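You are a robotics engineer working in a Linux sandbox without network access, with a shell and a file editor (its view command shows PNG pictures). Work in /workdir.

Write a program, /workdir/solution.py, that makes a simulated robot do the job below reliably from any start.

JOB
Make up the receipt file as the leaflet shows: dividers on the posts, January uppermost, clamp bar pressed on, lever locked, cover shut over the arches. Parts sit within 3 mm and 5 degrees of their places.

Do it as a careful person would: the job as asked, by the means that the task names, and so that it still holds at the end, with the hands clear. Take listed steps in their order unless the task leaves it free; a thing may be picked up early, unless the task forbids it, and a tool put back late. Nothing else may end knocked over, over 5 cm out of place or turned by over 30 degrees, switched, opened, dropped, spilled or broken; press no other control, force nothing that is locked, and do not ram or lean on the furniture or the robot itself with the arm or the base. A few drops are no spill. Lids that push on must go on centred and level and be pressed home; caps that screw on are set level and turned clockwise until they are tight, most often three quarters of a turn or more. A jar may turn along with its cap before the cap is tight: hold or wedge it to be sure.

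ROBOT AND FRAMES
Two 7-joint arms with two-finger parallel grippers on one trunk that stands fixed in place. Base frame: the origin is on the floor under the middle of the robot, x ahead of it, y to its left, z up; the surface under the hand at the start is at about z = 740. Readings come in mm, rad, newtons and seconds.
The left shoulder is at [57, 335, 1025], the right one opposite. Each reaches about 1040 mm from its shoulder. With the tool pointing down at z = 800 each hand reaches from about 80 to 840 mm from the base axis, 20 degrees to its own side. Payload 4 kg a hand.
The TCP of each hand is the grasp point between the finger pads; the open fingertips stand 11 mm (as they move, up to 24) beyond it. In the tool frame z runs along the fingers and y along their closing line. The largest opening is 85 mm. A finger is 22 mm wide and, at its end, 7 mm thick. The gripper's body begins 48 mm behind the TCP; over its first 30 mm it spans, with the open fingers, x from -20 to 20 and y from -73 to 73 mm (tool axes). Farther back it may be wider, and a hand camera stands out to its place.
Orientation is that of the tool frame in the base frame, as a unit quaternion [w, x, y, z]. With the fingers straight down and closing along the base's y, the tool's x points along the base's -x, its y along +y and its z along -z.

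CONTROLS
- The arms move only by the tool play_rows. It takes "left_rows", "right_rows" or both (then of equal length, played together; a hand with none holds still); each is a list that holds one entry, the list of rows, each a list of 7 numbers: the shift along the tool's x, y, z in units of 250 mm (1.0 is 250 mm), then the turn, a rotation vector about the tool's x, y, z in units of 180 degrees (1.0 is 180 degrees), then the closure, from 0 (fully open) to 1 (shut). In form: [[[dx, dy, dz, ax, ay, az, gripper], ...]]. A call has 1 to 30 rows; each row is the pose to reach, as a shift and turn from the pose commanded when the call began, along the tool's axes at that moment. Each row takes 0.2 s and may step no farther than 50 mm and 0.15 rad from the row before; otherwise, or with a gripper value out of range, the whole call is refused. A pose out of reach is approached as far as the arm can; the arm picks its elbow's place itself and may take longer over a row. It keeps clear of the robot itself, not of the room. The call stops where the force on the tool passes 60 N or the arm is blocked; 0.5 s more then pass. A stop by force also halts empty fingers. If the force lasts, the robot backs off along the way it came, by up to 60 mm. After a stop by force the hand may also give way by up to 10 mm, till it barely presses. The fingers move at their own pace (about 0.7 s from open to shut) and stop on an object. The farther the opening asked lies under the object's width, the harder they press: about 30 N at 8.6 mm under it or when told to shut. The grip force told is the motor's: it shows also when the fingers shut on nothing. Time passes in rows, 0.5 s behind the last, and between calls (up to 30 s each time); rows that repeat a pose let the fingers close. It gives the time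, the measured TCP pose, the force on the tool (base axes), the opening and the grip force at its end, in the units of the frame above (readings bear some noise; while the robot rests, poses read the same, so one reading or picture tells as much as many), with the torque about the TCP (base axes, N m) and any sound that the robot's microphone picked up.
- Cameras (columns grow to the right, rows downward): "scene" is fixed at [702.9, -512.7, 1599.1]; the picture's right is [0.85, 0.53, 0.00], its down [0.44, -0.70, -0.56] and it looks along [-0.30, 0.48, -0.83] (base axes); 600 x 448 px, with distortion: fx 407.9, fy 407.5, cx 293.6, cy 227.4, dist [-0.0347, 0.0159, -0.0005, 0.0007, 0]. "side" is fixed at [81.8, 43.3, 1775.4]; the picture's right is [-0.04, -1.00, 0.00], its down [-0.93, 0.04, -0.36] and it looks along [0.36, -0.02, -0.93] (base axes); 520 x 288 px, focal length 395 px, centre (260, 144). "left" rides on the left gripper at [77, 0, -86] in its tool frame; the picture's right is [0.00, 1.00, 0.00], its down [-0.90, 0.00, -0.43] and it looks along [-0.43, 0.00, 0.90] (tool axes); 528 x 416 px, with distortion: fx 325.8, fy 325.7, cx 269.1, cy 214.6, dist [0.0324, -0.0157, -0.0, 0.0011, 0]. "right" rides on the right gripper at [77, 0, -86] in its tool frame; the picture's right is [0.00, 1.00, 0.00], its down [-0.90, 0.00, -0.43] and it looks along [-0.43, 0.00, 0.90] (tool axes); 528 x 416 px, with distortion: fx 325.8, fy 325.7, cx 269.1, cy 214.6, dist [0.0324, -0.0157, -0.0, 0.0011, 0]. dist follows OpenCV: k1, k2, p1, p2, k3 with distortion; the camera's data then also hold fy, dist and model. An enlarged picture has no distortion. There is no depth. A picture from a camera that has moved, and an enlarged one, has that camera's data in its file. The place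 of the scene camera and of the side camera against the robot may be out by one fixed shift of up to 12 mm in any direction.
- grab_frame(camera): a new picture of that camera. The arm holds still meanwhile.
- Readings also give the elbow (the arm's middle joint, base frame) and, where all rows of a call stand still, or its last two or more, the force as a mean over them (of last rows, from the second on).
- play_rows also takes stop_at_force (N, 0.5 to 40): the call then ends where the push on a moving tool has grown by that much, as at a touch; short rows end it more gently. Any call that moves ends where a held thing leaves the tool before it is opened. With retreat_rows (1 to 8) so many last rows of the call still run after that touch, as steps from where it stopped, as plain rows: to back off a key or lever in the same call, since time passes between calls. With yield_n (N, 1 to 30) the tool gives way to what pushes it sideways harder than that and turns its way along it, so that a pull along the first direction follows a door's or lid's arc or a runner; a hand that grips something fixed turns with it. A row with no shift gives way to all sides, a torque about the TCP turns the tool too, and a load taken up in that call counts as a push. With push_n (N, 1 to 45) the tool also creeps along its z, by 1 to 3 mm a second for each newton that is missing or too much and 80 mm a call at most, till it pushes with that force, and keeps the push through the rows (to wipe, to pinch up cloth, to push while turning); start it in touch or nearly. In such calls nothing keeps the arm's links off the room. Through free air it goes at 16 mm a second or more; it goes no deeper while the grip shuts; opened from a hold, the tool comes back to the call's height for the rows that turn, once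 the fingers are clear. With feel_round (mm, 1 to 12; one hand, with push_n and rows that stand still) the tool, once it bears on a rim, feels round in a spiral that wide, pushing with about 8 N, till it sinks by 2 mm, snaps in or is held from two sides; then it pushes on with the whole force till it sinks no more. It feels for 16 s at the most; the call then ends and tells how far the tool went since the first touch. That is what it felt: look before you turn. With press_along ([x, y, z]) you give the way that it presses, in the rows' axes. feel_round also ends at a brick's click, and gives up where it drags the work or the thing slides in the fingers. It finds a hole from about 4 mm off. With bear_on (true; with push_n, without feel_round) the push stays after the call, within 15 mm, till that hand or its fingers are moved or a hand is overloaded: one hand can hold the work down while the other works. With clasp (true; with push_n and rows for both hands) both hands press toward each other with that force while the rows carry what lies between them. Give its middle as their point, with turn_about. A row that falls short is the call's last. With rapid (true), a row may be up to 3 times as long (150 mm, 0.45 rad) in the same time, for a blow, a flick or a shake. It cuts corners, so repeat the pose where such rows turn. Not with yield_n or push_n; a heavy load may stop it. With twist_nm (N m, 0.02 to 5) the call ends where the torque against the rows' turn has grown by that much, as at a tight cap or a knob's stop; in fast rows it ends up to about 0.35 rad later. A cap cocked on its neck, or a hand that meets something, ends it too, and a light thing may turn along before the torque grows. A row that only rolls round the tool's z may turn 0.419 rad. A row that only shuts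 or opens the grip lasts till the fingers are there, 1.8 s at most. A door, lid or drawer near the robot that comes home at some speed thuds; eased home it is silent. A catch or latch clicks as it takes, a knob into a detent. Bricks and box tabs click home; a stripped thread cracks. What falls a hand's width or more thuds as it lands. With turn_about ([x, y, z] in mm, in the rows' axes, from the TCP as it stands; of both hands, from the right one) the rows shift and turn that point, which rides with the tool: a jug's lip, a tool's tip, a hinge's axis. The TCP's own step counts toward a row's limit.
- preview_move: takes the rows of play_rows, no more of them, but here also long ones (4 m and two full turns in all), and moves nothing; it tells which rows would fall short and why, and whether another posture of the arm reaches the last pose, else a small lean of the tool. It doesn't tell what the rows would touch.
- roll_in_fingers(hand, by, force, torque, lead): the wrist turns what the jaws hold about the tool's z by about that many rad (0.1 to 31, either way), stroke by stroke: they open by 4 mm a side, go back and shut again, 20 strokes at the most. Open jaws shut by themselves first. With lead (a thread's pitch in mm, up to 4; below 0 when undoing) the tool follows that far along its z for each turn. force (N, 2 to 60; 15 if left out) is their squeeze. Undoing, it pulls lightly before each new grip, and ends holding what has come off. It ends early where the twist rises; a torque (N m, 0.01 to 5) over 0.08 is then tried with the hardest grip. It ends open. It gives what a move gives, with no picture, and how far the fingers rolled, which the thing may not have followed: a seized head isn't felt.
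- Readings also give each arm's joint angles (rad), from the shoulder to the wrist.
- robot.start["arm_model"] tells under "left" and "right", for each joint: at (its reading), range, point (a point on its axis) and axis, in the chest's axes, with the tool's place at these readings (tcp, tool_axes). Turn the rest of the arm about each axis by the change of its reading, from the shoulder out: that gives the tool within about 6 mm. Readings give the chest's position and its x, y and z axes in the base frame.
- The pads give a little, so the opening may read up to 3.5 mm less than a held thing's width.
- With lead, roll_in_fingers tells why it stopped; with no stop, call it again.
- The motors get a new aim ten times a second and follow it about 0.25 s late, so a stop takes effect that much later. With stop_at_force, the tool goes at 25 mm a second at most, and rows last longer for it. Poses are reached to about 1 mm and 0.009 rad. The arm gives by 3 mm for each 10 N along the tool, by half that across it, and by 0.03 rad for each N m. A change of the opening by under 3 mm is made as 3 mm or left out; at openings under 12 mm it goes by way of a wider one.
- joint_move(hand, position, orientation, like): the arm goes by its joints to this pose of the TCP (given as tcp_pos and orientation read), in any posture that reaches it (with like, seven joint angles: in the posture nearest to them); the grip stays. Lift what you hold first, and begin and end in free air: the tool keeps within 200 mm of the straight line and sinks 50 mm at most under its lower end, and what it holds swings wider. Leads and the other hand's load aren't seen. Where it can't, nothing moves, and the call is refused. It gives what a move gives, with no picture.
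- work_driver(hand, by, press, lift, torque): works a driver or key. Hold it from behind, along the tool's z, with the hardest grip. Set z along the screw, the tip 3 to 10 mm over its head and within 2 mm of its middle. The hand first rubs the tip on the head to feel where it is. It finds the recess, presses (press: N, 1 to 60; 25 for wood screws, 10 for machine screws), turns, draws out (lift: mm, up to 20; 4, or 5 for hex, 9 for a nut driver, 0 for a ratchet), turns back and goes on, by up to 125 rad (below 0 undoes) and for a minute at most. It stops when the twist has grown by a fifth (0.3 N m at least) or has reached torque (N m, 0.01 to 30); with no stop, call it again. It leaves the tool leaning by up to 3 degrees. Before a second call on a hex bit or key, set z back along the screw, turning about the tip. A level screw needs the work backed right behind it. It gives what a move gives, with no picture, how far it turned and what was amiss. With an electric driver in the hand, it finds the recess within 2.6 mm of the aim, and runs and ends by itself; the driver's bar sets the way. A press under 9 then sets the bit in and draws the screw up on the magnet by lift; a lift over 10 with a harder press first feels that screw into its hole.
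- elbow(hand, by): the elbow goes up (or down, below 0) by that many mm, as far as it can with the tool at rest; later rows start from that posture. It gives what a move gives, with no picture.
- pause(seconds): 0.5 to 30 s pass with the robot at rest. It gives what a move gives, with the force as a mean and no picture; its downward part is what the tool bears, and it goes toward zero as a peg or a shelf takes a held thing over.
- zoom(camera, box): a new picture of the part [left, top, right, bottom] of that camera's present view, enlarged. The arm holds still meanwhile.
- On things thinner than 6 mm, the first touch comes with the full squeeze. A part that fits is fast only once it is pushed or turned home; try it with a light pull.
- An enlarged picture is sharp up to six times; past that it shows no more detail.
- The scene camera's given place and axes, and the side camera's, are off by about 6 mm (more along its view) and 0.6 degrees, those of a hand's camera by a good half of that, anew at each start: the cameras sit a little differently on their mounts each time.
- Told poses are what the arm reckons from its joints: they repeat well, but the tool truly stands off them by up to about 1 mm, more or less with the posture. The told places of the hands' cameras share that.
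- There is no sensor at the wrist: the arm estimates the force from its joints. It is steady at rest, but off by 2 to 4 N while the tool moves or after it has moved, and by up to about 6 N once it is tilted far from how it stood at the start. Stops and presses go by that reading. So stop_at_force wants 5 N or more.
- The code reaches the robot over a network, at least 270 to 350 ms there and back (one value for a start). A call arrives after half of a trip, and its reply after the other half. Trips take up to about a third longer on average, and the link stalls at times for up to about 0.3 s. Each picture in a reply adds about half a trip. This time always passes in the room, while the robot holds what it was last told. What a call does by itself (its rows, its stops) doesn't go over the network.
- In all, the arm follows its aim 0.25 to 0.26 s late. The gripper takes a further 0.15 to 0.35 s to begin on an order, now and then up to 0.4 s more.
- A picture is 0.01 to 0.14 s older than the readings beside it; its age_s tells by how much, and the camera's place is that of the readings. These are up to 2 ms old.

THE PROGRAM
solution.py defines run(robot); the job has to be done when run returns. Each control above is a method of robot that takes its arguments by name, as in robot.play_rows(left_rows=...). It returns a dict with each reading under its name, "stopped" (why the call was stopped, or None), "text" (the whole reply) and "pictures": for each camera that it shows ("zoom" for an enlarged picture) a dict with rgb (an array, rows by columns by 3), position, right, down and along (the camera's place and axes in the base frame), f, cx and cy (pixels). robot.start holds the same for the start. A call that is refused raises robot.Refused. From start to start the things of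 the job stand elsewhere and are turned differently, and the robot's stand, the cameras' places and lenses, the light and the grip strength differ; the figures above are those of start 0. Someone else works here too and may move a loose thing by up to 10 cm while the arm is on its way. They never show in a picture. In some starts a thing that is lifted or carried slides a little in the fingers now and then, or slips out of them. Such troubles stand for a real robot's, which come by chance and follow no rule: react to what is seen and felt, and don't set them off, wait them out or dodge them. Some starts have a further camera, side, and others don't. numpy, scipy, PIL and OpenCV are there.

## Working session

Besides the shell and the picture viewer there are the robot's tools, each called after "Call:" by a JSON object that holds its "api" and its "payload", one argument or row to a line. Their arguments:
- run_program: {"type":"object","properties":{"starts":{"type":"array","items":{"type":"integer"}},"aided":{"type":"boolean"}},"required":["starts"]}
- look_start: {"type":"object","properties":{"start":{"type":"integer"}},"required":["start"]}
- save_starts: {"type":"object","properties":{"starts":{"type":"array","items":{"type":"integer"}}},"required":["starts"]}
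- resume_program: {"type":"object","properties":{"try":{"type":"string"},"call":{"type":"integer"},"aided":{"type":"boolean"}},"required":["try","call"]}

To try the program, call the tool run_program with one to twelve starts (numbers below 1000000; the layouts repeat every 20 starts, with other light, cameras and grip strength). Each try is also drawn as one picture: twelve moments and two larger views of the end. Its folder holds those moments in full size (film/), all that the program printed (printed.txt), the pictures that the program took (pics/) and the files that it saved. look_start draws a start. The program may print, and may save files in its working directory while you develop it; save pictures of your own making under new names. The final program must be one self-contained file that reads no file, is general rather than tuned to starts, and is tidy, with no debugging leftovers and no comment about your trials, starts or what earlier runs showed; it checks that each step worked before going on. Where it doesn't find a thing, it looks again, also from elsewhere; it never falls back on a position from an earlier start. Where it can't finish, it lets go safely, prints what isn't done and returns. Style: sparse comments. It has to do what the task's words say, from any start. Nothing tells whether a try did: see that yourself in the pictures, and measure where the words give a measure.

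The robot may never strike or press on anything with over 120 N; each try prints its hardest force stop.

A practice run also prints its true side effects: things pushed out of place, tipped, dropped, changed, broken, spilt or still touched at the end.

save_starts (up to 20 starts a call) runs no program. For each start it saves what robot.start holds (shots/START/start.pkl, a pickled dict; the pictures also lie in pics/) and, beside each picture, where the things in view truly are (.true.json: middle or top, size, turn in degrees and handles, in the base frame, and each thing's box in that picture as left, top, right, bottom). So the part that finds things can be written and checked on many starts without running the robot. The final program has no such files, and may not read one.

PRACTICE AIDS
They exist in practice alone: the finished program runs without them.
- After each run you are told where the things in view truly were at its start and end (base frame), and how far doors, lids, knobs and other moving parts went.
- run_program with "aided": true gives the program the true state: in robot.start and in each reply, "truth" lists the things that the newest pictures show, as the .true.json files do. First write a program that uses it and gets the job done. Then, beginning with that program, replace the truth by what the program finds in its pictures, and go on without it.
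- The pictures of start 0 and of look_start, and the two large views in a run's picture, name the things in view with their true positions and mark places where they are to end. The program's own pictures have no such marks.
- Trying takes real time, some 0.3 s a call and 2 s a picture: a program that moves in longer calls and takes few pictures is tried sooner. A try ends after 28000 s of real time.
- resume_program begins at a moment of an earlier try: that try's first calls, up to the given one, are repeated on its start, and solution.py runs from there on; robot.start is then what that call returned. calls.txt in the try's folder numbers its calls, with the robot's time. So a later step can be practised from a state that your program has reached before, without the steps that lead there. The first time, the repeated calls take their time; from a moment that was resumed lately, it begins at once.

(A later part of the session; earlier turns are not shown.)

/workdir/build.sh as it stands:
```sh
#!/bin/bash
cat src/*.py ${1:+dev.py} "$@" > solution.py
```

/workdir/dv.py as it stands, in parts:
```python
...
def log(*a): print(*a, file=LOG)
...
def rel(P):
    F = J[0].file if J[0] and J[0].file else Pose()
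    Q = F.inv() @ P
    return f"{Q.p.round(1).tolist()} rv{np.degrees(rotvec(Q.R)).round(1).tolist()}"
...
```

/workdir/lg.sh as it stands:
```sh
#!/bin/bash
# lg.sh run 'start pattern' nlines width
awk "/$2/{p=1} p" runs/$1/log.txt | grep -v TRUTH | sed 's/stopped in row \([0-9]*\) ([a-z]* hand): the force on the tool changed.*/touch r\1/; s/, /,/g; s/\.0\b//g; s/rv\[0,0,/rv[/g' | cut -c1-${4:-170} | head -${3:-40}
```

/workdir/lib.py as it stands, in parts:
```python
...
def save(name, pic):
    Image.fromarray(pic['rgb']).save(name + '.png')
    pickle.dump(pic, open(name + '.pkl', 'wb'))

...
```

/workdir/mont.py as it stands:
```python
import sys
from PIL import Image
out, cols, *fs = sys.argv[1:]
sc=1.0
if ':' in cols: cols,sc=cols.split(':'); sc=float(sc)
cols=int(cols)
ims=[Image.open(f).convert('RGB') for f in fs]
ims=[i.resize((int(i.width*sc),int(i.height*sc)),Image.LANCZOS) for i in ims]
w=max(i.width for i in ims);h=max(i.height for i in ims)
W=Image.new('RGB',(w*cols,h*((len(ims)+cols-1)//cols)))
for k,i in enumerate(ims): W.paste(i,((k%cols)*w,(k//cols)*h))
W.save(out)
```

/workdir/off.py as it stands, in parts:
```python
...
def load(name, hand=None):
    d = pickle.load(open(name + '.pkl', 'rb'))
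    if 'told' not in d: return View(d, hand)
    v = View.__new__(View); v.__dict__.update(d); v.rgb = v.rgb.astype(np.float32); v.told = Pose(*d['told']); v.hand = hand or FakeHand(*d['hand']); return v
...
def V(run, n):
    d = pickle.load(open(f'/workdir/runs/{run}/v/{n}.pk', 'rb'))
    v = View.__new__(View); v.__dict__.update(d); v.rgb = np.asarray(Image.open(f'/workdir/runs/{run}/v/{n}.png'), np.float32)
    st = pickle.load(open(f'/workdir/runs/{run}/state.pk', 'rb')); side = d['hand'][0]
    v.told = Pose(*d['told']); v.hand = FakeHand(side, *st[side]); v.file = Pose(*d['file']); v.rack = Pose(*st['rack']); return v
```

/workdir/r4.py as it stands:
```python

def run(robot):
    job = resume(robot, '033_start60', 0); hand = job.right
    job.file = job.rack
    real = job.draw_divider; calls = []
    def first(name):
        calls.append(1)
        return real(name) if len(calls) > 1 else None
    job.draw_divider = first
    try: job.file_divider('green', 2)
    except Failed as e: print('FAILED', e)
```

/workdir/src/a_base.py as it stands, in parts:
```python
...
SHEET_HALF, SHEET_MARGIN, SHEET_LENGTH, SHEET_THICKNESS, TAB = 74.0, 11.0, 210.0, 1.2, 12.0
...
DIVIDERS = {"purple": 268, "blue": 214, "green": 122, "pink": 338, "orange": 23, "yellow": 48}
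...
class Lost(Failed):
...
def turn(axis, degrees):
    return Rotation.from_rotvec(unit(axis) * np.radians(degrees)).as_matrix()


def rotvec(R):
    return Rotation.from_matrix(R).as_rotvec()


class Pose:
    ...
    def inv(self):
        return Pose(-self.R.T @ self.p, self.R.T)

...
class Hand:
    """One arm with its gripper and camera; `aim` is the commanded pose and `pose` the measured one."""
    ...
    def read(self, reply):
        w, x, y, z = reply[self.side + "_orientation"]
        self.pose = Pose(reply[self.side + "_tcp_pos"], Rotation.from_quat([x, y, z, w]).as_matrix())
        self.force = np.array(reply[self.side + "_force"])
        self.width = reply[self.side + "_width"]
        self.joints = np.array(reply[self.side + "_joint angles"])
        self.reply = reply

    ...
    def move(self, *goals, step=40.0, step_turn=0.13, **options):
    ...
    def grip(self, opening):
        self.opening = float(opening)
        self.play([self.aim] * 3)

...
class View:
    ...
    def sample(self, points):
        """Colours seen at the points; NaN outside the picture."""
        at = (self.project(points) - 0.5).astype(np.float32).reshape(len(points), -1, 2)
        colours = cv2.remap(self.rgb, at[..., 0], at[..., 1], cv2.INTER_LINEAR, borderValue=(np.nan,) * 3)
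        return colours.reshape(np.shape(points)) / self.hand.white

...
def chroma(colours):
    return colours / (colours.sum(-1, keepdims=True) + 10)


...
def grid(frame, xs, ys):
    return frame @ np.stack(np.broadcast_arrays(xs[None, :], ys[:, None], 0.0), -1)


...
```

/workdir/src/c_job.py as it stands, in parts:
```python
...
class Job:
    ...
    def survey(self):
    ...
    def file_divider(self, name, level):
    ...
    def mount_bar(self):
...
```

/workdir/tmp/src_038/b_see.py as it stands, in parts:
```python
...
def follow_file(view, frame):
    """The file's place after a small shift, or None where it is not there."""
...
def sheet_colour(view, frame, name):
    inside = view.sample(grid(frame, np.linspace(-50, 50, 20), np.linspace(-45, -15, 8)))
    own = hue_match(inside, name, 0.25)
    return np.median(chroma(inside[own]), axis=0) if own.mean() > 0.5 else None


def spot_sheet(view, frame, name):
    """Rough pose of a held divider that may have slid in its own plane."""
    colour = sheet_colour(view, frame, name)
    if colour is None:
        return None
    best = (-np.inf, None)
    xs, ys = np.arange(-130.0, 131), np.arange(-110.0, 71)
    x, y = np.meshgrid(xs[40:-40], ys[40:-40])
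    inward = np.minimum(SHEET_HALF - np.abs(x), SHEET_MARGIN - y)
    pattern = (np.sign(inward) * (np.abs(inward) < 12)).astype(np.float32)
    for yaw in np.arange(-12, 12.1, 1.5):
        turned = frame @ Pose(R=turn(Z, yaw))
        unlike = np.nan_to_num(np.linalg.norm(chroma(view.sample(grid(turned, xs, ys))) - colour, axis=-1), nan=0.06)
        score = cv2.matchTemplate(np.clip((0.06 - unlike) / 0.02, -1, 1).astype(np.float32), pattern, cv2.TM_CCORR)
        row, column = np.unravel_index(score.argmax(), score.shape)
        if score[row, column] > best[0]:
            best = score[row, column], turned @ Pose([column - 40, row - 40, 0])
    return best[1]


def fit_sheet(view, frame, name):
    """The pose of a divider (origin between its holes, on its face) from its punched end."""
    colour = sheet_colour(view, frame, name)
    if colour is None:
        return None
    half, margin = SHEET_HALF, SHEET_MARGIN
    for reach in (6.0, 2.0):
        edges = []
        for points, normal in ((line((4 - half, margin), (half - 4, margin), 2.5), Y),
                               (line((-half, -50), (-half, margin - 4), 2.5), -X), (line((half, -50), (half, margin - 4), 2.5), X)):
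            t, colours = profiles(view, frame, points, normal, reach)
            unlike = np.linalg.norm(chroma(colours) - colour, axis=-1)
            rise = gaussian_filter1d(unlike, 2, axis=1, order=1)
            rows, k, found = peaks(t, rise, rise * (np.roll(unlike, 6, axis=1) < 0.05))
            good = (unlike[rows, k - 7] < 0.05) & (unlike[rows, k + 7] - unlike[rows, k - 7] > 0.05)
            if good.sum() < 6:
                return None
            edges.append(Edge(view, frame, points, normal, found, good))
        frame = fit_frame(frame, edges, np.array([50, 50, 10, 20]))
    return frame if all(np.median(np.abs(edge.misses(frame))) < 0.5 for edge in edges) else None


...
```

View /workdir/tmp/m.png

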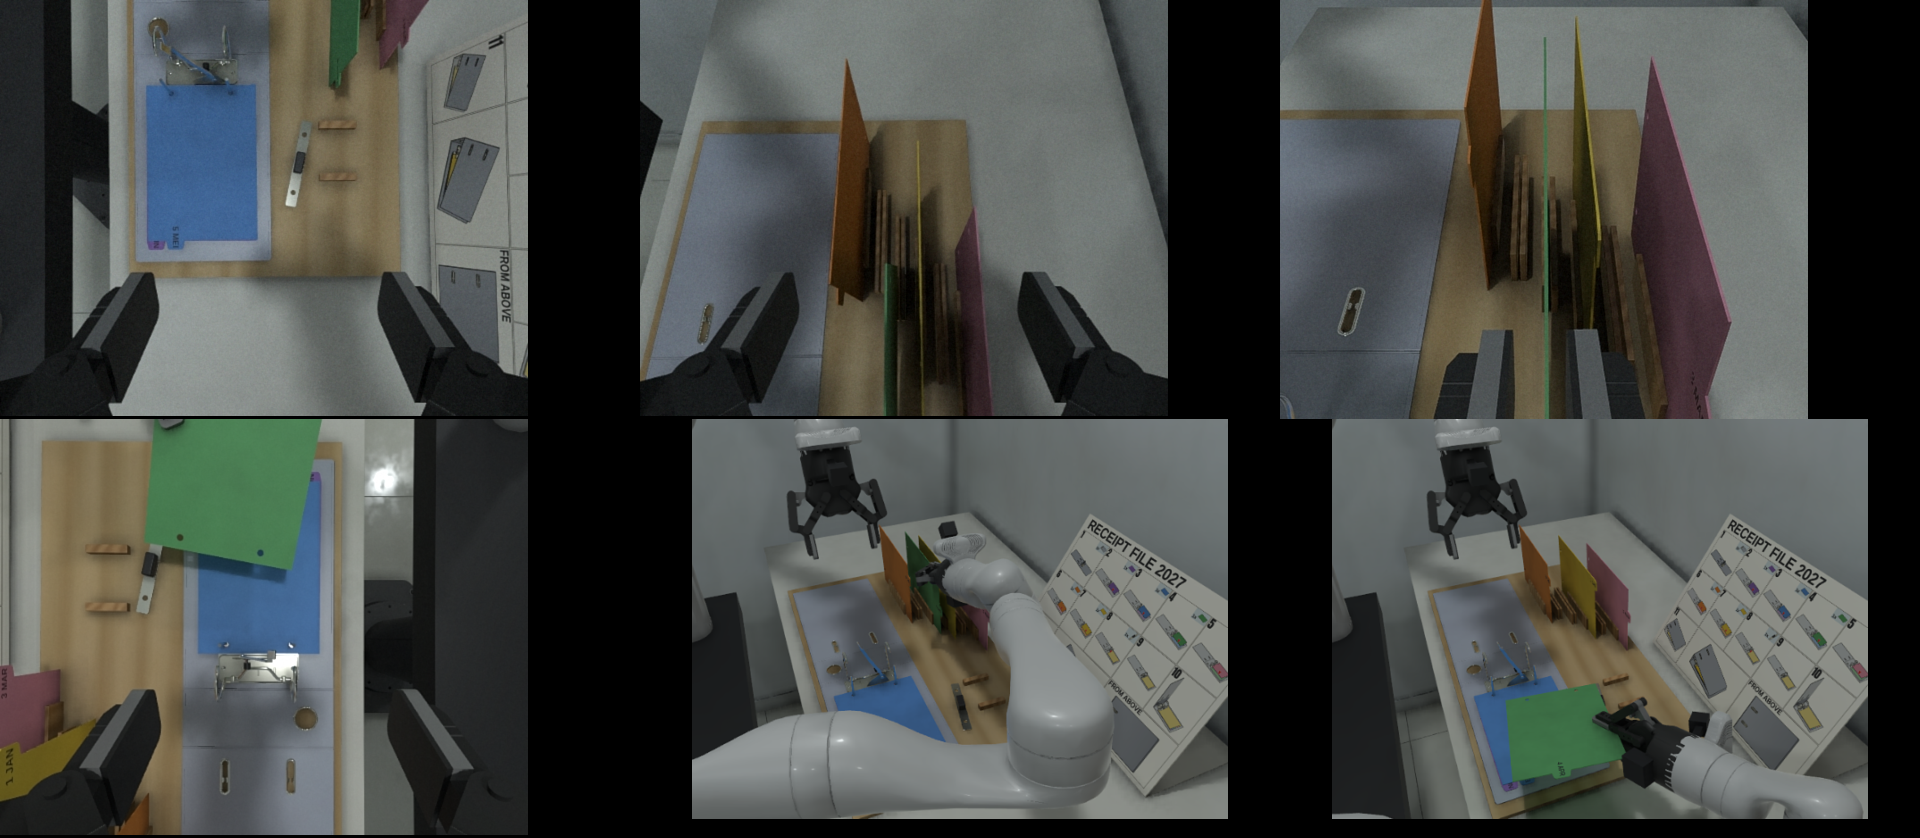

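```bash
cd /workdir && python3 - <<'EOF'
s = open('src/b_see.py').read()
old = s[s.index('def spot_sheet'):s.index('def fit_sheet')]
new = '''def spot_sheet(view, frame, name):
    """Rough pose of a held divider that may have slid in its own plane."""
    colour = sheet_colour(view, frame @ Pose(-80 * Y), name)
    if colour is None:
        return None
    best = (-np.inf, None)
    xs, ys = np.arange(-140.0, 141), np.arange(-160.0, 71)
    x, y = np.meshgrid(xs[50:-50], ys[90:-40])
    inward = np.minimum(SHEET_HALF - np.abs(x), SHEET_MARGIN - y)
    pattern = (np.sign(inward) * (np.abs(inward) < 12)).astype(np.float32)
    for yaw in np.arange(-15, 15.1, 1.5):
        turned = frame @ Pose(R=turn(Z, yaw))
        unlike = np.nan_to_num(np.linalg.norm(chroma(view.sample(grid(turned, xs, ys))) - colour, axis=-1), nan=0.06)
        score = cv2.matchTemplate(np.clip((0.06 - unlike) / 0.02, -1, 1).astype(np.float32), pattern, cv2.TM_CCORR)
        row, column = np.unravel_index(score.argmax(), score.shape)
        if score[row, column] > best[0]:
            best = score[row, column], turned @ Pose([column - 50, row - 90, 0])
    return best[1]


'''
s = s.replace(old, new)
open('src/b_see.py', 'w').write(s)
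EOF
cat off.py; cat > t14.py <<'EOF'
import re, glob, sys, time
from off import *
n = 0; worst = []
for run in sorted(glob.glob('runs/03[03]_*')) + sorted(glob.glob('runs/04[0-4]_*')):
    for l in open(run + '/log.txt'):
        m = re.match(r'\s+spot_sheet v \[(\d+)\] (\w+) (\[.*?\]) rv(\[.*?\]) -> (None|(\[.*?\]) rv(\[.*?\]))', l)
        if not m: continue
        v = V(run[5:], int(m[1])); F = Pose(*pickle.load(open(f'{run}/v/{m[1]}.pk', 'rb'))['file'])
        F = follow_file(v, F) or F
        P = lambda p, r: F @ Pose(eval(p), Rotation.from_rotvec(np.radians(eval(r))).as_matrix())
        r = spot_sheet(v, P(m[3], m[4]), m[2]); n += 1
        if m[5] == 'None' or r is None: print(run, m[1], m[2], m[5], r and ((F.inv() @ r).p.round(1), round((F.inv() @ r).yaw(), 1))); continue
        d = np.linalg.norm(r.p - P(m[6], m[7]).p); worst.append(d)
        if d > 2: print(run, m[1], m[2], 'moved', d)
print(n, np.max(worst))
EOF
python3 t14.py
```

```text
import glob, pickle
for _f in sorted(glob.glob('/workdir/src/*.py')): exec(compile(open(_f).read(), _f, 'exec'))
exec(open('/workdir/dev.py').read())
class FakeHand:
    def __init__(s, side, e=None, w=None): s.side = side; s.mount_error = np.zeros(6) if e is None else e; s.white = np.ones(3, np.float32) if w is None else w
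def load(name, hand=None):
    d = pickle.load(open(name + '.pkl', 'rb'))
    if 'told' not in d: return View(d, hand)
    v = View.__new__(View); v.__dict__.update(d); v.rgb = v.rgb.astype(np.float32); v.told = Pose(*d['told']); v.hand = hand or FakeHand(*d['hand']); return v
def plan(view, frame, xr, yr, res=4, g=10, gain=1.3):
    im = np.nan_to_num(view.sample(grid(frame, np.arange(*xr, 1 / res), np.arange(yr[1], yr[0], -1 / res))))
    im = (255 * (im / 255) ** (1 / gain)).astype(np.uint8).copy()
    if g:
        ov = im.copy()
        for a in np.arange(np.ceil(xr[0] / g) * g, xr[1], g):
            x = int(round((a - xr[0]) * res)); cv2.line(ov, (x, 0), (x, im.shape[0]), (0, 255, 255), 1); cv2.putText(im, str(int(a)), (x + 2, 10), 0, 0.35, (255, 255, 0))
        for a in np.arange(np.ceil(yr[0] / g) * g, yr[1], g):
            y = int(round((yr[1] - a) * res)); cv2.line(ov, (0, y), (im.shape[1], y), (0, 255, 255), 1); cv2.putText(im, str(int(a)), (2, y - 2), 0, 0.35, (255, 255, 0))
        im = cv2.addWeighted(im, 0.8, ov, 0.2, 0)
    return im
np.set_printoptions(suppress=True, linewidth=200)

def tool_of(v):
    a=np.radians(25.5)
    return v.told@Pose(CAMERA_AT,np.column_stack([Y,[-np.cos(a),0,-np.sin(a)],[-np.sin(a),0,np.cos(a)]])).inv()
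import json

def setup14(n):
    d = f'/workdir/runs/014_start{n}/'
    p, Rm, le, re_ = pickle.load(open(d + 'cal.pk', 'rb'))
    L, R = FakeHand('left'), FakeHand('right')
    balance_white(load(d + 'start_left', L)); balance_white(load(d + 'start_right', R))
    L.mount_error, R.mount_error = le, re_
    return d, Pose(p, Rm), L, R, json.load(open(d + 'truth.json'))
S14 = (21, 23, 24, 25, 27, 28, 30, 35, 36, 37, 38, 39)
def V(run, n):
    d = pickle.load(open(f'/workdir/runs/{run}/v/{n}.pk', 'rb'))
    v = View.__new__(View); v.__dict__.update(d); v.rgb = np.asarray(Image.open(f'/workdir/runs/{run}/v/{n}.png'), np.float32)
    st = pickle.load(open(f'/workdir/runs/{run}/state.pk', 'rb')); side = d['hand'][0]
    v.told = Pose(*d['told']); v.hand = FakeHand(side, *st[side]); v.file = Pose(*d['file']); v.rack = Pose(*st['rack']); return v
runs/044_start60 5 green None (array([ 35.5, -98.6,  78. ]), np.float64(-10.1))
runs/044_start60 6 green None (array([  35.4, -104.7,   78. ]), np.float64(-10.1))
runs/044_start60 7 green None (array([  35. , -111.1,   77.9]), np.float64(-10.1))
runs/044_start60 8 green None (array([  35.1, -117.1,   77.9]), np.float64(-10.1))
116 1.4047290812313264
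```

```bash
cd /workdir && cat > drop.py <<'EOF'

RNG = np.random.default_rng(); PLAN = {}; WHAT = open('/workdir/tmp/what').read().split()
_carry = Job.carry
def dcarry(job, *goals, **o):
    f = sys._getframe(1); hand = job.right
    if f.f_code.co_name == 'align': f = f.f_back; where = 'align'
    else: where = f.f_code.co_name + str(len(goals))
    name = f.f_locals.get('name', 'bar')
    if name not in PLAN:
        PLAN[name] = None if name not in WHAT else RNG.choice(['stage_bar3', 'press_bar2', 'align'], p=[.5, .35, .15]) if name == 'bar' else RNG.choice(['draw_divider4', 'align'], p=[.85, .15])
    if PLAN[name] != where: return _carry(job, *goals, **o)
    PLAN[name] = None
    got = []; keep = Hand.play; Hand.play = lambda h, poses, **o: got.extend(poses)
    hand.move(*goals, **{k: v for k, v in o.items() if k == 'step'}); Hand.play = keep
    row = min(int(RNG.integers(2, max(len(got), 3))), 29); got += [got[-1]] * 4
    c = 1 - (hand.width + 8) / 85
    rows = [[*map(float, s.p / 250), *map(float, rotvec(s.R) / np.pi), 1.0 if i < row - 2 else c] for i, s in enumerate([hand.aim.inv() @ p for p in got[:row + 1]])]
    hand.read(job.robot.play_rows(right_rows=[rows])); hand.aim = hand.pose
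    log('DROP', name, where, row, len(got) - 4, rel(hand.pose)); hand.grip(0)
    Image.fromarray(job.robot.grab_frame(camera='scene')['pictures']['scene']['rgb']).save(f'drop_{name}.png')
    if hand.width < 0.6: raise Lost('dropped')
    return _carry(job, *goals[-1:], **o)
Job.carry = dcarry
def run(robot):
    job = Job(robot)
    try:
        job.survey()
        for level, name in enumerate(DIVIDERS): job.file_divider(name, level)
        if 'bar' in WHAT: job.mount_bar()
    except (Failed, robot.Refused) as e: print('FAILED', e)
EOF
echo purple blue green pink orange yellow bar > tmp/what; ./build.sh dv.py r4.py
```

```text
(no output)
```

Call:
{"api": "resume_program", "payload": {
  "try": "037_start60",
  "call": 64
}}

```text
start 60: the program ran to its end; ended at 192 s after 38 calls; force stops 0; side effects: none; picture: runs/045_start60/film.png
truly, at the start (base frame, mm): purple divider middle [535.0, 230.0, 822.0], turned -90.0 degrees; blue divider middle [601.0, 140.0, 822.0], turned -90.0 degrees; green divider middle [557.0, 200.0, 822.0], turned -90.0 degrees; pink divider middle [623.0, 110.0, 822.0], turned -90.0 degrees; orange divider middle [513.0, 260.0, 822.0], turned -90.0 degrees; yellow divider middle [579.0, 170.0, 822.0], turned -90.0 degrees; clamp bar middle [513.0, -116.0, 756.0], turned 168.0 degrees; receipt file lever middle [383.0, -6.0, 812.0], turned to 68.0 degrees (shut 0.0, open 68.0); receipt file arches middle [382.0, 23.0, 787.0], turned to 24.0 degrees (shut 0.0, open 25.0); receipt file middle [382.0, -107.0, 774.0], turned -90.0 degrees; receipt file spine middle [386.0, 70.0, 749.0], turned to 0.0 degrees (shut 90.0, open 0.0); filing board middle [465.0, 70.0, 758.0], turned -90.0 degrees;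 receipt file front board middle [382.0, 248.0, 749.0], turned to -0.0 degrees (shut 101.0, open 0.0); receipt file upper eyelet spring middle [384.0, 145.0, 750.0], slid to 0.0 (shut 0.0, open 2.0); receipt file lower eyelet spring middle [380.0, 145.0, 750.0], slid to -0.0 (shut 0.0, open 2.0); receipt file leaflet middle [787.0, -185.0, 873.0], turned -89.0 degrees
truly, at the end (base frame, mm): purple divider middle [381.0, -121.0, 752.0], turned -91.0 degrees; blue divider middle [379.0, -121.0, 753.0], turned -91.0 degrees; green divider middle [380.0, -121.0, 754.0], turned -92.0 degrees; pink divider middle [625.0, 110.0, 822.0], turned -90.0 degrees; orange divider middle [515.0, 260.0, 822.0], turned -90.0 degrees; yellow divider middle [581.0, 170.0, 822.0], turned -90.0 degrees; clamp bar middle [513.0, -116.0, 756.0], turned 168.0 degrees; receipt file middle [382.0, -107.0, 774.0], turned -90.0 degrees; receipt file lever middle [383.0, -6.0, 812.0], turned to 68.0 degrees (shut 0.0, open 68.0); receipt file arches middle [382.0, 23.0, 787.0], turned to 24.0 degrees (shut 0.0, open 25.0); receipt file spine middle [385.0, 70.0, 749.0], turned to 0.0 degrees (shut 90.0, open 0.0); filing board middle [465.0, 70.0, 758.0], turned -90.0 degrees; receipt file front board middle [382.0, 248.0, 749.0], turned to -0.0 degrees (shut 101.0, open 0.0)
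truly, parts that move: receipt file lever turns from 0 (shut) to 68 (open) degrees: 68 at the start, 68 to 68 on the way, 68 at the end; receipt file arches turns from 0 (shut) to 25 (open) degrees: 24 at the start, 24 to 24 on the way, 24 at the end; receipt file spine turns from 90 (shut) to 0 (open) degrees: 0 at the start, 0 to 0 on the way, 0 at the end; receipt file front board turns from 101 (shut) to 0 (open) degrees: -0 at the start, -0 to -0 on the way, -0 at the end; receipt file upper eyelet spring slides from 0 (shut) to 2 (open) mm: 0 at the start, 0 to 0 on the way, 0 at the end; receipt file lower eyelet spring slides from 0 (shut) to 2 (open) mm: -0 at the start, -0 to -0 on the way, -0 at the end
```

```bash
cd /workdir && ./lg.sh 045_start60 'follow_file' 16 150; ./build.sh dv.py drop.py
```

```text
   follow_file v [5] -> [0.3,0.1,0] rv[0.1]  
   spot_sheet v [5] green [-0,-34.3,59.5] rv[-15,-0.2,-0.3] -> [34.8,-99.8,77.1] rv[-14.9,-1.6,-10.8]  
   fit_sheet v [6] green [34.8,-99.8,77.1] rv[-14.9,-1.6,-10.8] -> [34.5,-100.1,76.6] rv[-14.9,-1.6,-10.7]  
159.1 r thread_divider:902 [66.6,-109.5,83] d [-0.6,0.7,-0.8] F [3.3,2.9,-0.4] w 1.4   
160.3 r thread_divider:902 [66.6,-109.5,83] d [0.2,-1,0.4] F [1.4,1.6,0.5] w 1.4   
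161.5 r thread_divider:902 [66.6,-109.5,83] d [-0.4,0.5,-0.4] F [3,2.1,-0.9] w 1.4   
162.7 r thread_divider:902 [66.6,-109.5,83] d [1.1,0.1,-0.2] F [1.4,2.6,0] w 1.4   
164 r thread_divider:902 [66.6,-109.5,83] d [-0.4,-0.3,0.7] F [2,2.6,-0.4] w 1.4   
   fit_sheet v [7] green [0.2,-0.3,54.1] rv[-15,-0.1,-0.3] -> [0.5,-0.2,53.7] rv[-15,-0.2,-0.3]  
167.6 r thread_divider:911 [68.7,-107.7,40.4] d [-1,-1,4.1] F [0.8,1.4,0.1] w 1.4 STOP touch r11
169.1 r thread_divider:911 [67.7,-108.7,44.5] d [0,0.1,0] F [0.7,1.8,0.2] w 1.4   
170.9 r lay_down:957 [67.7,-108.7,44.5] d [-0.7,1,1.2] F [-0.2,3.3,2.1] w 13.6   
175.2 r lay_down:958 [79.6,-196.5,45.3] d [0.5,-0.7,0] F [2.4,1.4,-1.6] w 13.9   
179.2 r lay_down:961 [86.9,-216.5,33.7] d [0.6,-0.4,0.7] F [1.2,1.7,-1.4] w 32   
180.6 r lay_down:962 [96.5,-243.1,62] d [0.1,-0.3,0.4] F [0.8,1.3,-0.2] w 32   
   follow_file v [8] -> [-0,0.4,-0] rv[-0]  
```

```bash
cd /workdir && ./lg.sh 045_start60 'lay_down:962' 24 150; cat st.py
```

```text
180.6 r lay_down:962 [96.5,-243.1,62] d [0.1,-0.3,0.4] F [0.8,1.3,-0.2] w 32   
   follow_file v [8] -> [-0,0.4,-0] rv[-0]  
   fit_sheet v [9] green [0,0,5.6] rv[0] -> [-0.2,-0.9,3.3] rv[-2]  
184.7 r square_divider:941 [-84.4,-114.8,33.8] d [0,0,-0.2] F [1.4,1.1,2.2] w 0   
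186.4 r square_divider:943 [-84.4,-114.8,27.8] d [0.2,-0.2,-0.1] F [2.8,2,1.6] w 0   
188.1 r square_divider:944 [-75.4,-114.8,27.8] d [-4.6,-0.2,0.4] F [0.5,2,1.2] w 0 STOP touch r4
191.3 r square_divider:945 [-81.4,-244.8,115.9] d [-0.6,-0.3,0.2] F [-0.7,4.3,0.5] w 0   
   follow_file v [10] -> [0,-0.1,-0] rv[-0]  
   fit_sheet v [11] green [0,0,5.6] rv[0] -> [1,-0.6,3.3] rv[-1.6]  
DONE file_divider green
import re,glob,sys,numpy as np
for f in sorted(glob.glob(f'runs/{sys.argv[1]}*/log.txt')):
    L=open(f).read().split('\n'); out=[]; fd={}; moved=[]
    for i,l in enumerate(L):
        m=re.match(r'\s+(spot_sheet|fit_sheet) v \[\d+\] (\w+) (\[.*?\]) rv(\[.*?\]) ->',l)
        if m and not (m[1]=='fit_sheet' and 'spot_sheet' in L[i-1]):
            m2=re.search(r'-> (\[.*?\]) rv(\[.*?\])',L[i+(m[1]=='spot_sheet')])
            if not m2: out.append(m[1][:4]+'None'); continue
            d=np.array(eval(m2[1]))-eval(m[3]); a=eval(m2[2])[2]-eval(m[4])[2]
            if np.abs(d).max()>4.5 or abs(a)>1.5: out.append(f"{m[1][:4]}:{m[2][:2]}{d.round().astype(int).tolist()}{a:+.0f}".replace(' ',''))
        m=re.match(r'\s+find_divider v \[\d+\] (\w+) -> (\[.*?\]|None)',l)
        if m:
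            if m[2]=='None': out.append('fdNone'); continue
            if m[1] in fd and np.abs(np.array(eval(m[2]))-fd[m[1]]).max()>5: out.append(f'moved:{m[1]}{(np.array(eval(m[2]))-fd[m[1]]).round()}')
            fd[m[1]]=np.array(eval(m[2]))
        if 'left the tool' in l or 'EXC' in l or 'passed its limit' in l: out.append(l[:90])
    T='\n'.join(L)
    n=lambda p: len(re.findall(p,T))
    print(f[5:-8],'nudge',n(r'r square_divider')//5,'fitbar',n('fit_bar'),'plate',n('fit_plate'),'ffNone',n(r'follow_file.*None'),'lever',n('lock_lever:')//8,'raise',n('raise_front_board:')//6,'shutchk',n('cover_is_shut'),*out)
```

Call:
{"api": "run_program", "payload": {
  "starts": [8,6,1],
  "aided": true
}}

```text
start 8: the program ran to its end; ended at 115 s after 61 calls; force stops 0; side effects: none; picture: runs/046_start8/film.png
truly, at the start (base frame, mm): purple divider middle [485.0, 130.0, 822.0], turned -90.0 degrees; blue divider middle [551.0, 40.0, 822.0], turned -90.0 degrees; green divider middle [507.0, 100.0, 822.0], turned -90.0 degrees; pink divider middle [573.0, 10.0, 822.0], turned -90.0 degrees; orange divider middle [463.0, 160.0, 822.0], turned -90.0 degrees; yellow divider middle [529.0, 70.0, 822.0], turned -90.0 degrees; clamp bar middle [545.0, -175.0, 764.0], turned 163.0 degrees; receipt file lever middle [333.0, -106.0, 812.0], turned to 68.0 degrees (shut 0.0, open 68.0); receipt file leaflet middle [730.0, -281.0, 873.0], turned -88.0 degrees; receipt file arches middle [332.0, -77.0, 787.0], turned to 24.0 degrees (shut 0.0, open 25.0); filing board middle [415.0, -30.0, 758.0], turned -90.0 degrees; receipt file middle [332.0, -207.0, 774.0], turned -90.0 degrees; receipt file front board middle [332.0, 148.0, 749.0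], turned to -0.0 degrees (shut 101.0, open 0.0); receipt file spine middle [336.0, -30.0, 749.0], turned to 0.0 degrees (shut 90.0, open 0.0); receipt file upper eyelet spring middle [334.0, 45.0, 750.0], slid to 0.0 (shut 0.0, open 2.0)
truly, at the end (base frame, mm): purple divider middle [403.0, -261.0, 751.0], turned -92.0 degrees; blue divider middle [551.0, 40.0, 822.0], turned -90.0 degrees; green divider middle [507.0, 100.0, 822.0], turned -90.0 degrees; pink divider middle [573.0, 10.0, 822.0], turned -90.0 degrees; orange divider middle [463.0, 160.0, 822.0], turned -90.0 degrees; yellow divider middle [529.0, 70.0, 822.0], turned -90.0 degrees; clamp bar middle [545.0, -175.0, 764.0], turned 163.0 degrees; receipt file lever middle [333.0, -106.0, 812.0], turned to 68.0 degrees (shut 0.0, open 68.0); receipt file arches middle [332.0, -77.0, 787.0], turned to 24.0 degrees (shut 0.0, open 25.0); receipt file spine middle [336.0, -30.0, 749.0], turned to 0.0 degrees (shut 90.0, open 0.0); receipt file middle [332.0, -207.0, 774.0], turned -90.0 degrees; filing board middle [415.0, -30.0, 758.0], turned -90.0 degrees; receipt file front board middle [332.0, 148.0, 749.0], turned to -0.0 degrees (shut 101.0, open 0.0); receipt file leaflet middle [730.0, -281.0, 873.0], turned -88.0 degrees
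truly, parts that move: receipt file lever turns from 0 (shut) to 68 (open) degrees: 68 at the start, 68 to 68 on the way, 68 at the end; receipt file arches turns from 0 (shut) to 25 (open) degrees: 24 at the start, 24 to 24 on the way, 24 at the end; receipt file front board turns from 101 (shut) to 0 (open) degrees: -0 at the start, -0 to -0 on the way, -0 at the end; receipt file spine turns from 90 (shut) to 0 (open) degrees: 0 at the start, 0 to 0 on the way, 0 at the end; receipt file upper eyelet spring slides from 0 (shut) to 2 (open) mm: 0 at the start, 0 to 0 on the way, 0 at the end; receipt file lower eyelet spring slides from 0 (shut) to 2 (open) mm: -0 at the start, -0 to -0 on the way, -0 at the end
FAILED it could not be taken up

start 6: the program ran to its end; ended at 113 s after 61 calls; force stops 0; side effects: none; picture: runs/046_start6/film.png
truly, at the start (base frame, mm): purple divider middle [535.0, 30.0, 822.0], turned -90.0 degrees; blue divider middle [601.0, -60.0, 822.0], turned -90.0 degrees; green divider middle [557.0, 0.0, 822.0], turned -90.0 degrees; pink divider middle [623.0, -90.0, 822.0], turned -90.0 degrees; orange divider middle [513.0, 60.0, 822.0], turned -90.0 degrees; yellow divider middle [579.0, -30.0, 822.0], turned -90.0 degrees; clamp bar middle [527.0, -323.0, 756.0], turned -179.0 degrees; receipt file lever middle [383.0, -206.0, 812.0], turned to 68.0 degrees (shut 0.0, open 68.0); receipt file arches middle [382.0, -177.0, 787.0], turned to 24.0 degrees (shut 0.0, open 25.0); receipt file middle [382.0, -307.0, 774.0], turned -90.0 degrees; receipt file front board middle [382.0, 48.0, 749.0], turned to -0.0 degrees (shut 101.0, open 0.0); filing board middle [465.0, -130.0, 758.0], turned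 -90.0 degrees; receipt file spine middle [386.0, -130.0, 749.0], turned to 0.0 degrees (shut 90.0, open 0.0); receipt file upper eyelet spring middle [384.0, -56.0, 750.0], slid to 0.0 (shut 0.0, open 2.0); receipt file lower eyelet spring middle [380.0, -56.0, 750.0], slid to -0.0 (shut 0.0, open 2.0); receipt file leaflet middle [776.0, -408.0, 873.0], turned -93.0 degrees
truly, at the end (base frame, mm): purple divider middle [471.0, -202.0, 794.0], turned -91.0 degrees; blue divider middle [601.0, -60.0, 822.0], turned -90.0 degrees; green divider middle [557.0, 0.0, 822.0], turned -90.0 degrees; pink divider middle [623.0, -90.0, 822.0], turned -90.0 degrees; orange divider middle [513.0, 60.0, 822.0], turned -90.0 degrees; yellow divider middle [579.0, -30.0, 822.0], turned -90.0 degrees; clamp bar middle [527.0, -323.0, 756.0], turned -179.0 degrees; receipt file lever middle [383.0, -206.0, 812.0], turned to 68.0 degrees (shut 0.0, open 68.0); receipt file arches middle [382.0, -177.0, 787.0], turned to 24.0 degrees (shut 0.0, open 25.0); receipt file spine middle [386.0, -130.0, 749.0], turned to 0.0 degrees (shut 90.0, open 0.0); receipt file middle [382.0, -307.0, 774.0], turned -90.0 degrees; filing board middle [465.0, -130.0, 758.0], turned -90.0 degrees; receipt file front board middle [382.0, 48.0, 749.0], turned to -0.0 degrees (shut 101.0, open 0.0); receipt file leaflet middle [776.0, -408.0, 873.0], turned -93.0 degrees
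truly, parts that move: receipt file lever turns from 0 (shut) to 68 (open) degrees: 68 at the start, 68 to 68 on the way, 68 at the end; receipt file arches turns from 0 (shut) to 25 (open) degrees: 24 at the start, 24 to 24 on the way, 24 at the end; receipt file front board turns from 101 (shut) to 0 (open) degrees: -0 at the start, -0 to -0 on the way, -0 at the end; receipt file spine turns from 90 (shut) to 0 (open) degrees: 0 at the start, 0 to 0 on the way, 0 at the end; receipt file upper eyelet spring slides from 0 (shut) to 2 (open) mm: 0 at the start, 0 to 0 on the way, 0 at the end; receipt file lower eyelet spring slides from 0 (shut) to 2 (open) mm: -0 at the start, -0 to -0 on the way, -0 at the end
FAILED it could not be taken up

start 1: the program ran to its end; ended at 255 s after 140 calls; force stops 0; side effects: none; picture: runs/046_start1/film.png
truly, at the start (base frame, mm): purple divider middle [535.0, 180.0, 822.0], turned -90.0 degrees; blue divider middle [601.0, 90.0, 822.0], turned -90.0 degrees; green divider middle [557.0, 150.0, 822.0], turned -90.0 degrees; pink divider middle [623.0, 60.0, 822.0], turned -90.0 degrees; orange divider middle [513.0, 210.0, 822.0], turned -90.0 degrees; yellow divider middle [579.0, 120.0, 822.0], turned -90.0 degrees; clamp bar middle [583.0, -220.0, 756.0], turned -36.0 degrees; receipt file lever middle [383.0, -56.0, 812.0], turned to 68.0 degrees (shut 0.0, open 68.0); receipt file arches middle [382.0, -27.0, 787.0], turned to 24.0 degrees (shut 0.0, open 25.0); receipt file middle [382.0, -157.0, 774.0], turned -90.0 degrees; receipt file front board middle [382.0, 198.0, 749.0], turned to -0.0 degrees (shut 101.0, open 0.0); receipt file spine middle [386.0, 20.0, 749.0], turned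 to 0.0 degrees (shut 90.0, open 0.0); filing board middle [465.0, 20.0, 758.0], turned -90.0 degrees; receipt file lower eyelet spring middle [380.0, 95.0, 750.0], slid to -0.0 (shut 0.0, open 2.0); receipt file leaflet middle [771.0, -261.0, 873.0], turned -92.0 degrees
truly, at the end (base frame, mm): purple divider middle [542.0, 156.0, 820.0], turned -90.0 degrees; blue divider middle [601.0, 90.0, 822.0], turned -90.0 degrees; green divider middle [560.0, 149.0, 822.0], turned -90.0 degrees; pink divider middle [623.0, 60.0, 822.0], turned -90.0 degrees; orange divider middle [513.0, 210.0, 822.0], turned -90.0 degrees; yellow divider middle [583.0, 120.0, 822.0], turned -90.0 degrees; clamp bar middle [583.0, -220.0, 756.0], turned -36.0 degrees; receipt file lever middle [383.0, -56.0, 812.0], turned to 68.0 degrees (shut 0.0, open 68.0); receipt file arches middle [382.0, -27.0, 787.0], turned to 24.0 degrees (shut 0.0, open 25.0); receipt file spine middle [386.0, 20.0, 749.0], turned to 0.0 degrees (shut 90.0, open 0.0); receipt file middle [382.0, -157.0, 774.0], turned -90.0 degrees; filing board middle [465.0, 20.0, 758.0], turned -90.0 degrees; receipt file front board middle [382.0, 198.0, 749.0], turned to -0.0 degrees (shut 101.0, open 0.0); receipt file leaflet middle [771.0, -261.0, 873.0], turned -92.0 degrees
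truly, parts that move: receipt file lever turns from 0 (shut) to 68 (open) degrees: 68 at the start, 68 to 68 on the way, 68 at the end; receipt file arches turns from 0 (shut) to 25 (open) degrees: 24 at the start, 24 to 24 on the way, 24 at the end; receipt file front board turns from 101 (shut) to 0 (open) degrees: -0 at the start, -0 to -0 on the way, -0 at the end; receipt file spine turns from 90 (shut) to 0 (open) degrees: 0 at the start, 0 to 0 on the way, 0 at the end; receipt file lower eyelet spring slides from 0 (shut) to 2 (open) mm: -0 at the start, -0 to -0 on the way, -0 at the end
FAILED it could not be taken up
```

```bash
cd /workdir && for s in 8 6 1; do echo == $s; ./lg.sh 046_start$s 'DROP' 12 150; done; python3 mont.py tmp/m.png 3 runs/046_start{8,6,1}/drop_purple.png $(for s in 8 6 1; do n=$(grep -m1 -o 'find_lying v \[[0-9]*' runs/046_start$s/log.txt | grep -o '[0-9]*$'); echo runs/046_start$s/v/$n.png; done)
```

```text
== 8
DROP purple draw_divider4 12 26 [140.2,-227.4,196.9] rv[-90.5,-74,-47.1]
37.6 r draw_divider:816 [140.2,-227.4,196.9] d [-0.2,-0.4,-0.1] F [-0.6,1.7,3.3] w 0   
40.1 r file_divider:777 [142.2,-264.6,271.5] d [0.7,-0,0.2] F [0.3,3.2,2.6] w 12   
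43.5 r file_divider:779 [90,-202.5,329.2] d [0.9,-0.3,-0.4] F [-0.4,0.7,0.4] w 85.1   
   find_lying v [9] purple -> None  (np.float64(-0.952),array([ 108.,-130., 107., 102.],dtype=float32))
47.4 r draw_divider:791 [186,155.9,264.7] d [-1.5,0.5,-0.2] F [-0.1,2.8,2.5] w 85.1   
   find_divider v [10] purple -> None 0.73020136 
51.3 r file_divider:779 [90,-202.5,329.2] d [0.5,-0.9,-0.2] F [-0.5,3.9,2] w 85.1   
   find_lying v [11] purple -> None  (np.float64(-0.952),array([ 111.,-133., 110., 107.],dtype=float32))
55.1 r draw_divider:791 [186,155.9,264.7] d [-1.3,0.1,-0.5] F [-0.4,1,3.1] w 85.1   
   find_divider v [12] purple -> None 3.3547535 
59 r file_divider:779 [90,-202.5,329.2] d [0.1,-0.9,0.1] F [-0.1,1.6,0.7] w 85.1   
== 6
DROP purple draw_divider4 8 26 [149.2,-156.3,208.7] rv[-84,-83.5,-59]
35.3 r draw_divider:816 [149.2,-156.3,208.7] d [0.1,-0.1,-0.2] F [0.8,1.8,-0.6] w 0   
37.6 r file_divider:777 [148.9,-193.9,282.3] d [0.6,-0.2,-0.1] F [0.5,2,-1.7] w 12   
40.8 r file_divider:779 [90,-202.5,329.2] d [1.1,-0.9,-0] F [0.1,-1.3,-0.6] w 84.7   
   find_lying v [9] purple -> None  (np.float64(-0.804),array([ 165.,-106.,   0.,   0.],dtype=float32))
44.8 r draw_divider:791 [186,155.9,264.7] d [-0.8,0.2,-1.2] F [0.4,-1,-1.2] w 84.7   
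   find_divider v [10] purple -> None 10.694069 
48.8 r file_divider:779 [90,-202.5,329.2] d [1.3,-0.6,-0.1] F [-0.3,0,-1.4] w 84.7   
   find_lying v [11] purple -> None  (np.float64(-0.785),array([ 150.,-119.,   0.,  -0.],dtype=float32))
52.8 r draw_divider:791 [186,155.9,264.7] d [-1.5,0.4,-1.3] F [0.9,-0.5,0] w 84.7   
   find_divider v [12] purple -> None 10.348632 
56.6 r file_divider:779 [90,-202.5,329.2] d [0.6,-0.2,-0.2] F [1.7,0.1,-2.7] w 84.7   
== 1
DROP purple draw_divider4 2 26 [150.2,58.9,212.2] rv[-83.9,-83.7,-58.6]
41.7 r draw_divider:816 [150.2,58.9,212.2] d [0.4,0.1,-0.2] F [-1.3,-1,0.2] w 0   
44.1 r file_divider:777 [150.2,21.4,285.9] d [0.8,-0.4,-0] F [-1.8,-1.6,-1.5] w 12   
47.5 r file_divider:779 [90,-202.5,329.2] d [1.4,-0.7,-0.8] F [-0.1,-1,-0.5] w 84.7   
   find_lying v [9] purple -> None  
51.5 r draw_divider:791 [186,155.9,264.7] d [0.2,0,-0.5] F [-1.8,-1.3,0] w 84.7   
   find_divider v [10] purple -> [180,333,146] rv[-0] 37.449707 
55.4 r draw_divider:798 [180,88.7,207.4] d [1.8,-0.2,-0.1] F [-1.1,-0.9,-0.9] w 11.5   
   find_divider v [12] purple -> [180.4,329,146] rv[-0] 44.65765 
58.1 r draw_divider:803 [180.4,84.7,167.4] d [0.8,0.5,-0.9] F [-1.5,-1.1,0.7] w 11.5   
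59.5 r draw_divider:804 [180.4,84.7,167.4] d [0.1,-0.3,0.7] F [-1.3,-0.7,-0.4] w 11.5   
62 r draw_divider:805 [180.4,127,152] d [0.3,-12.3,5.4] F [-1.8,-0.1,-0.1] w 11.5 STOP touch r4
```

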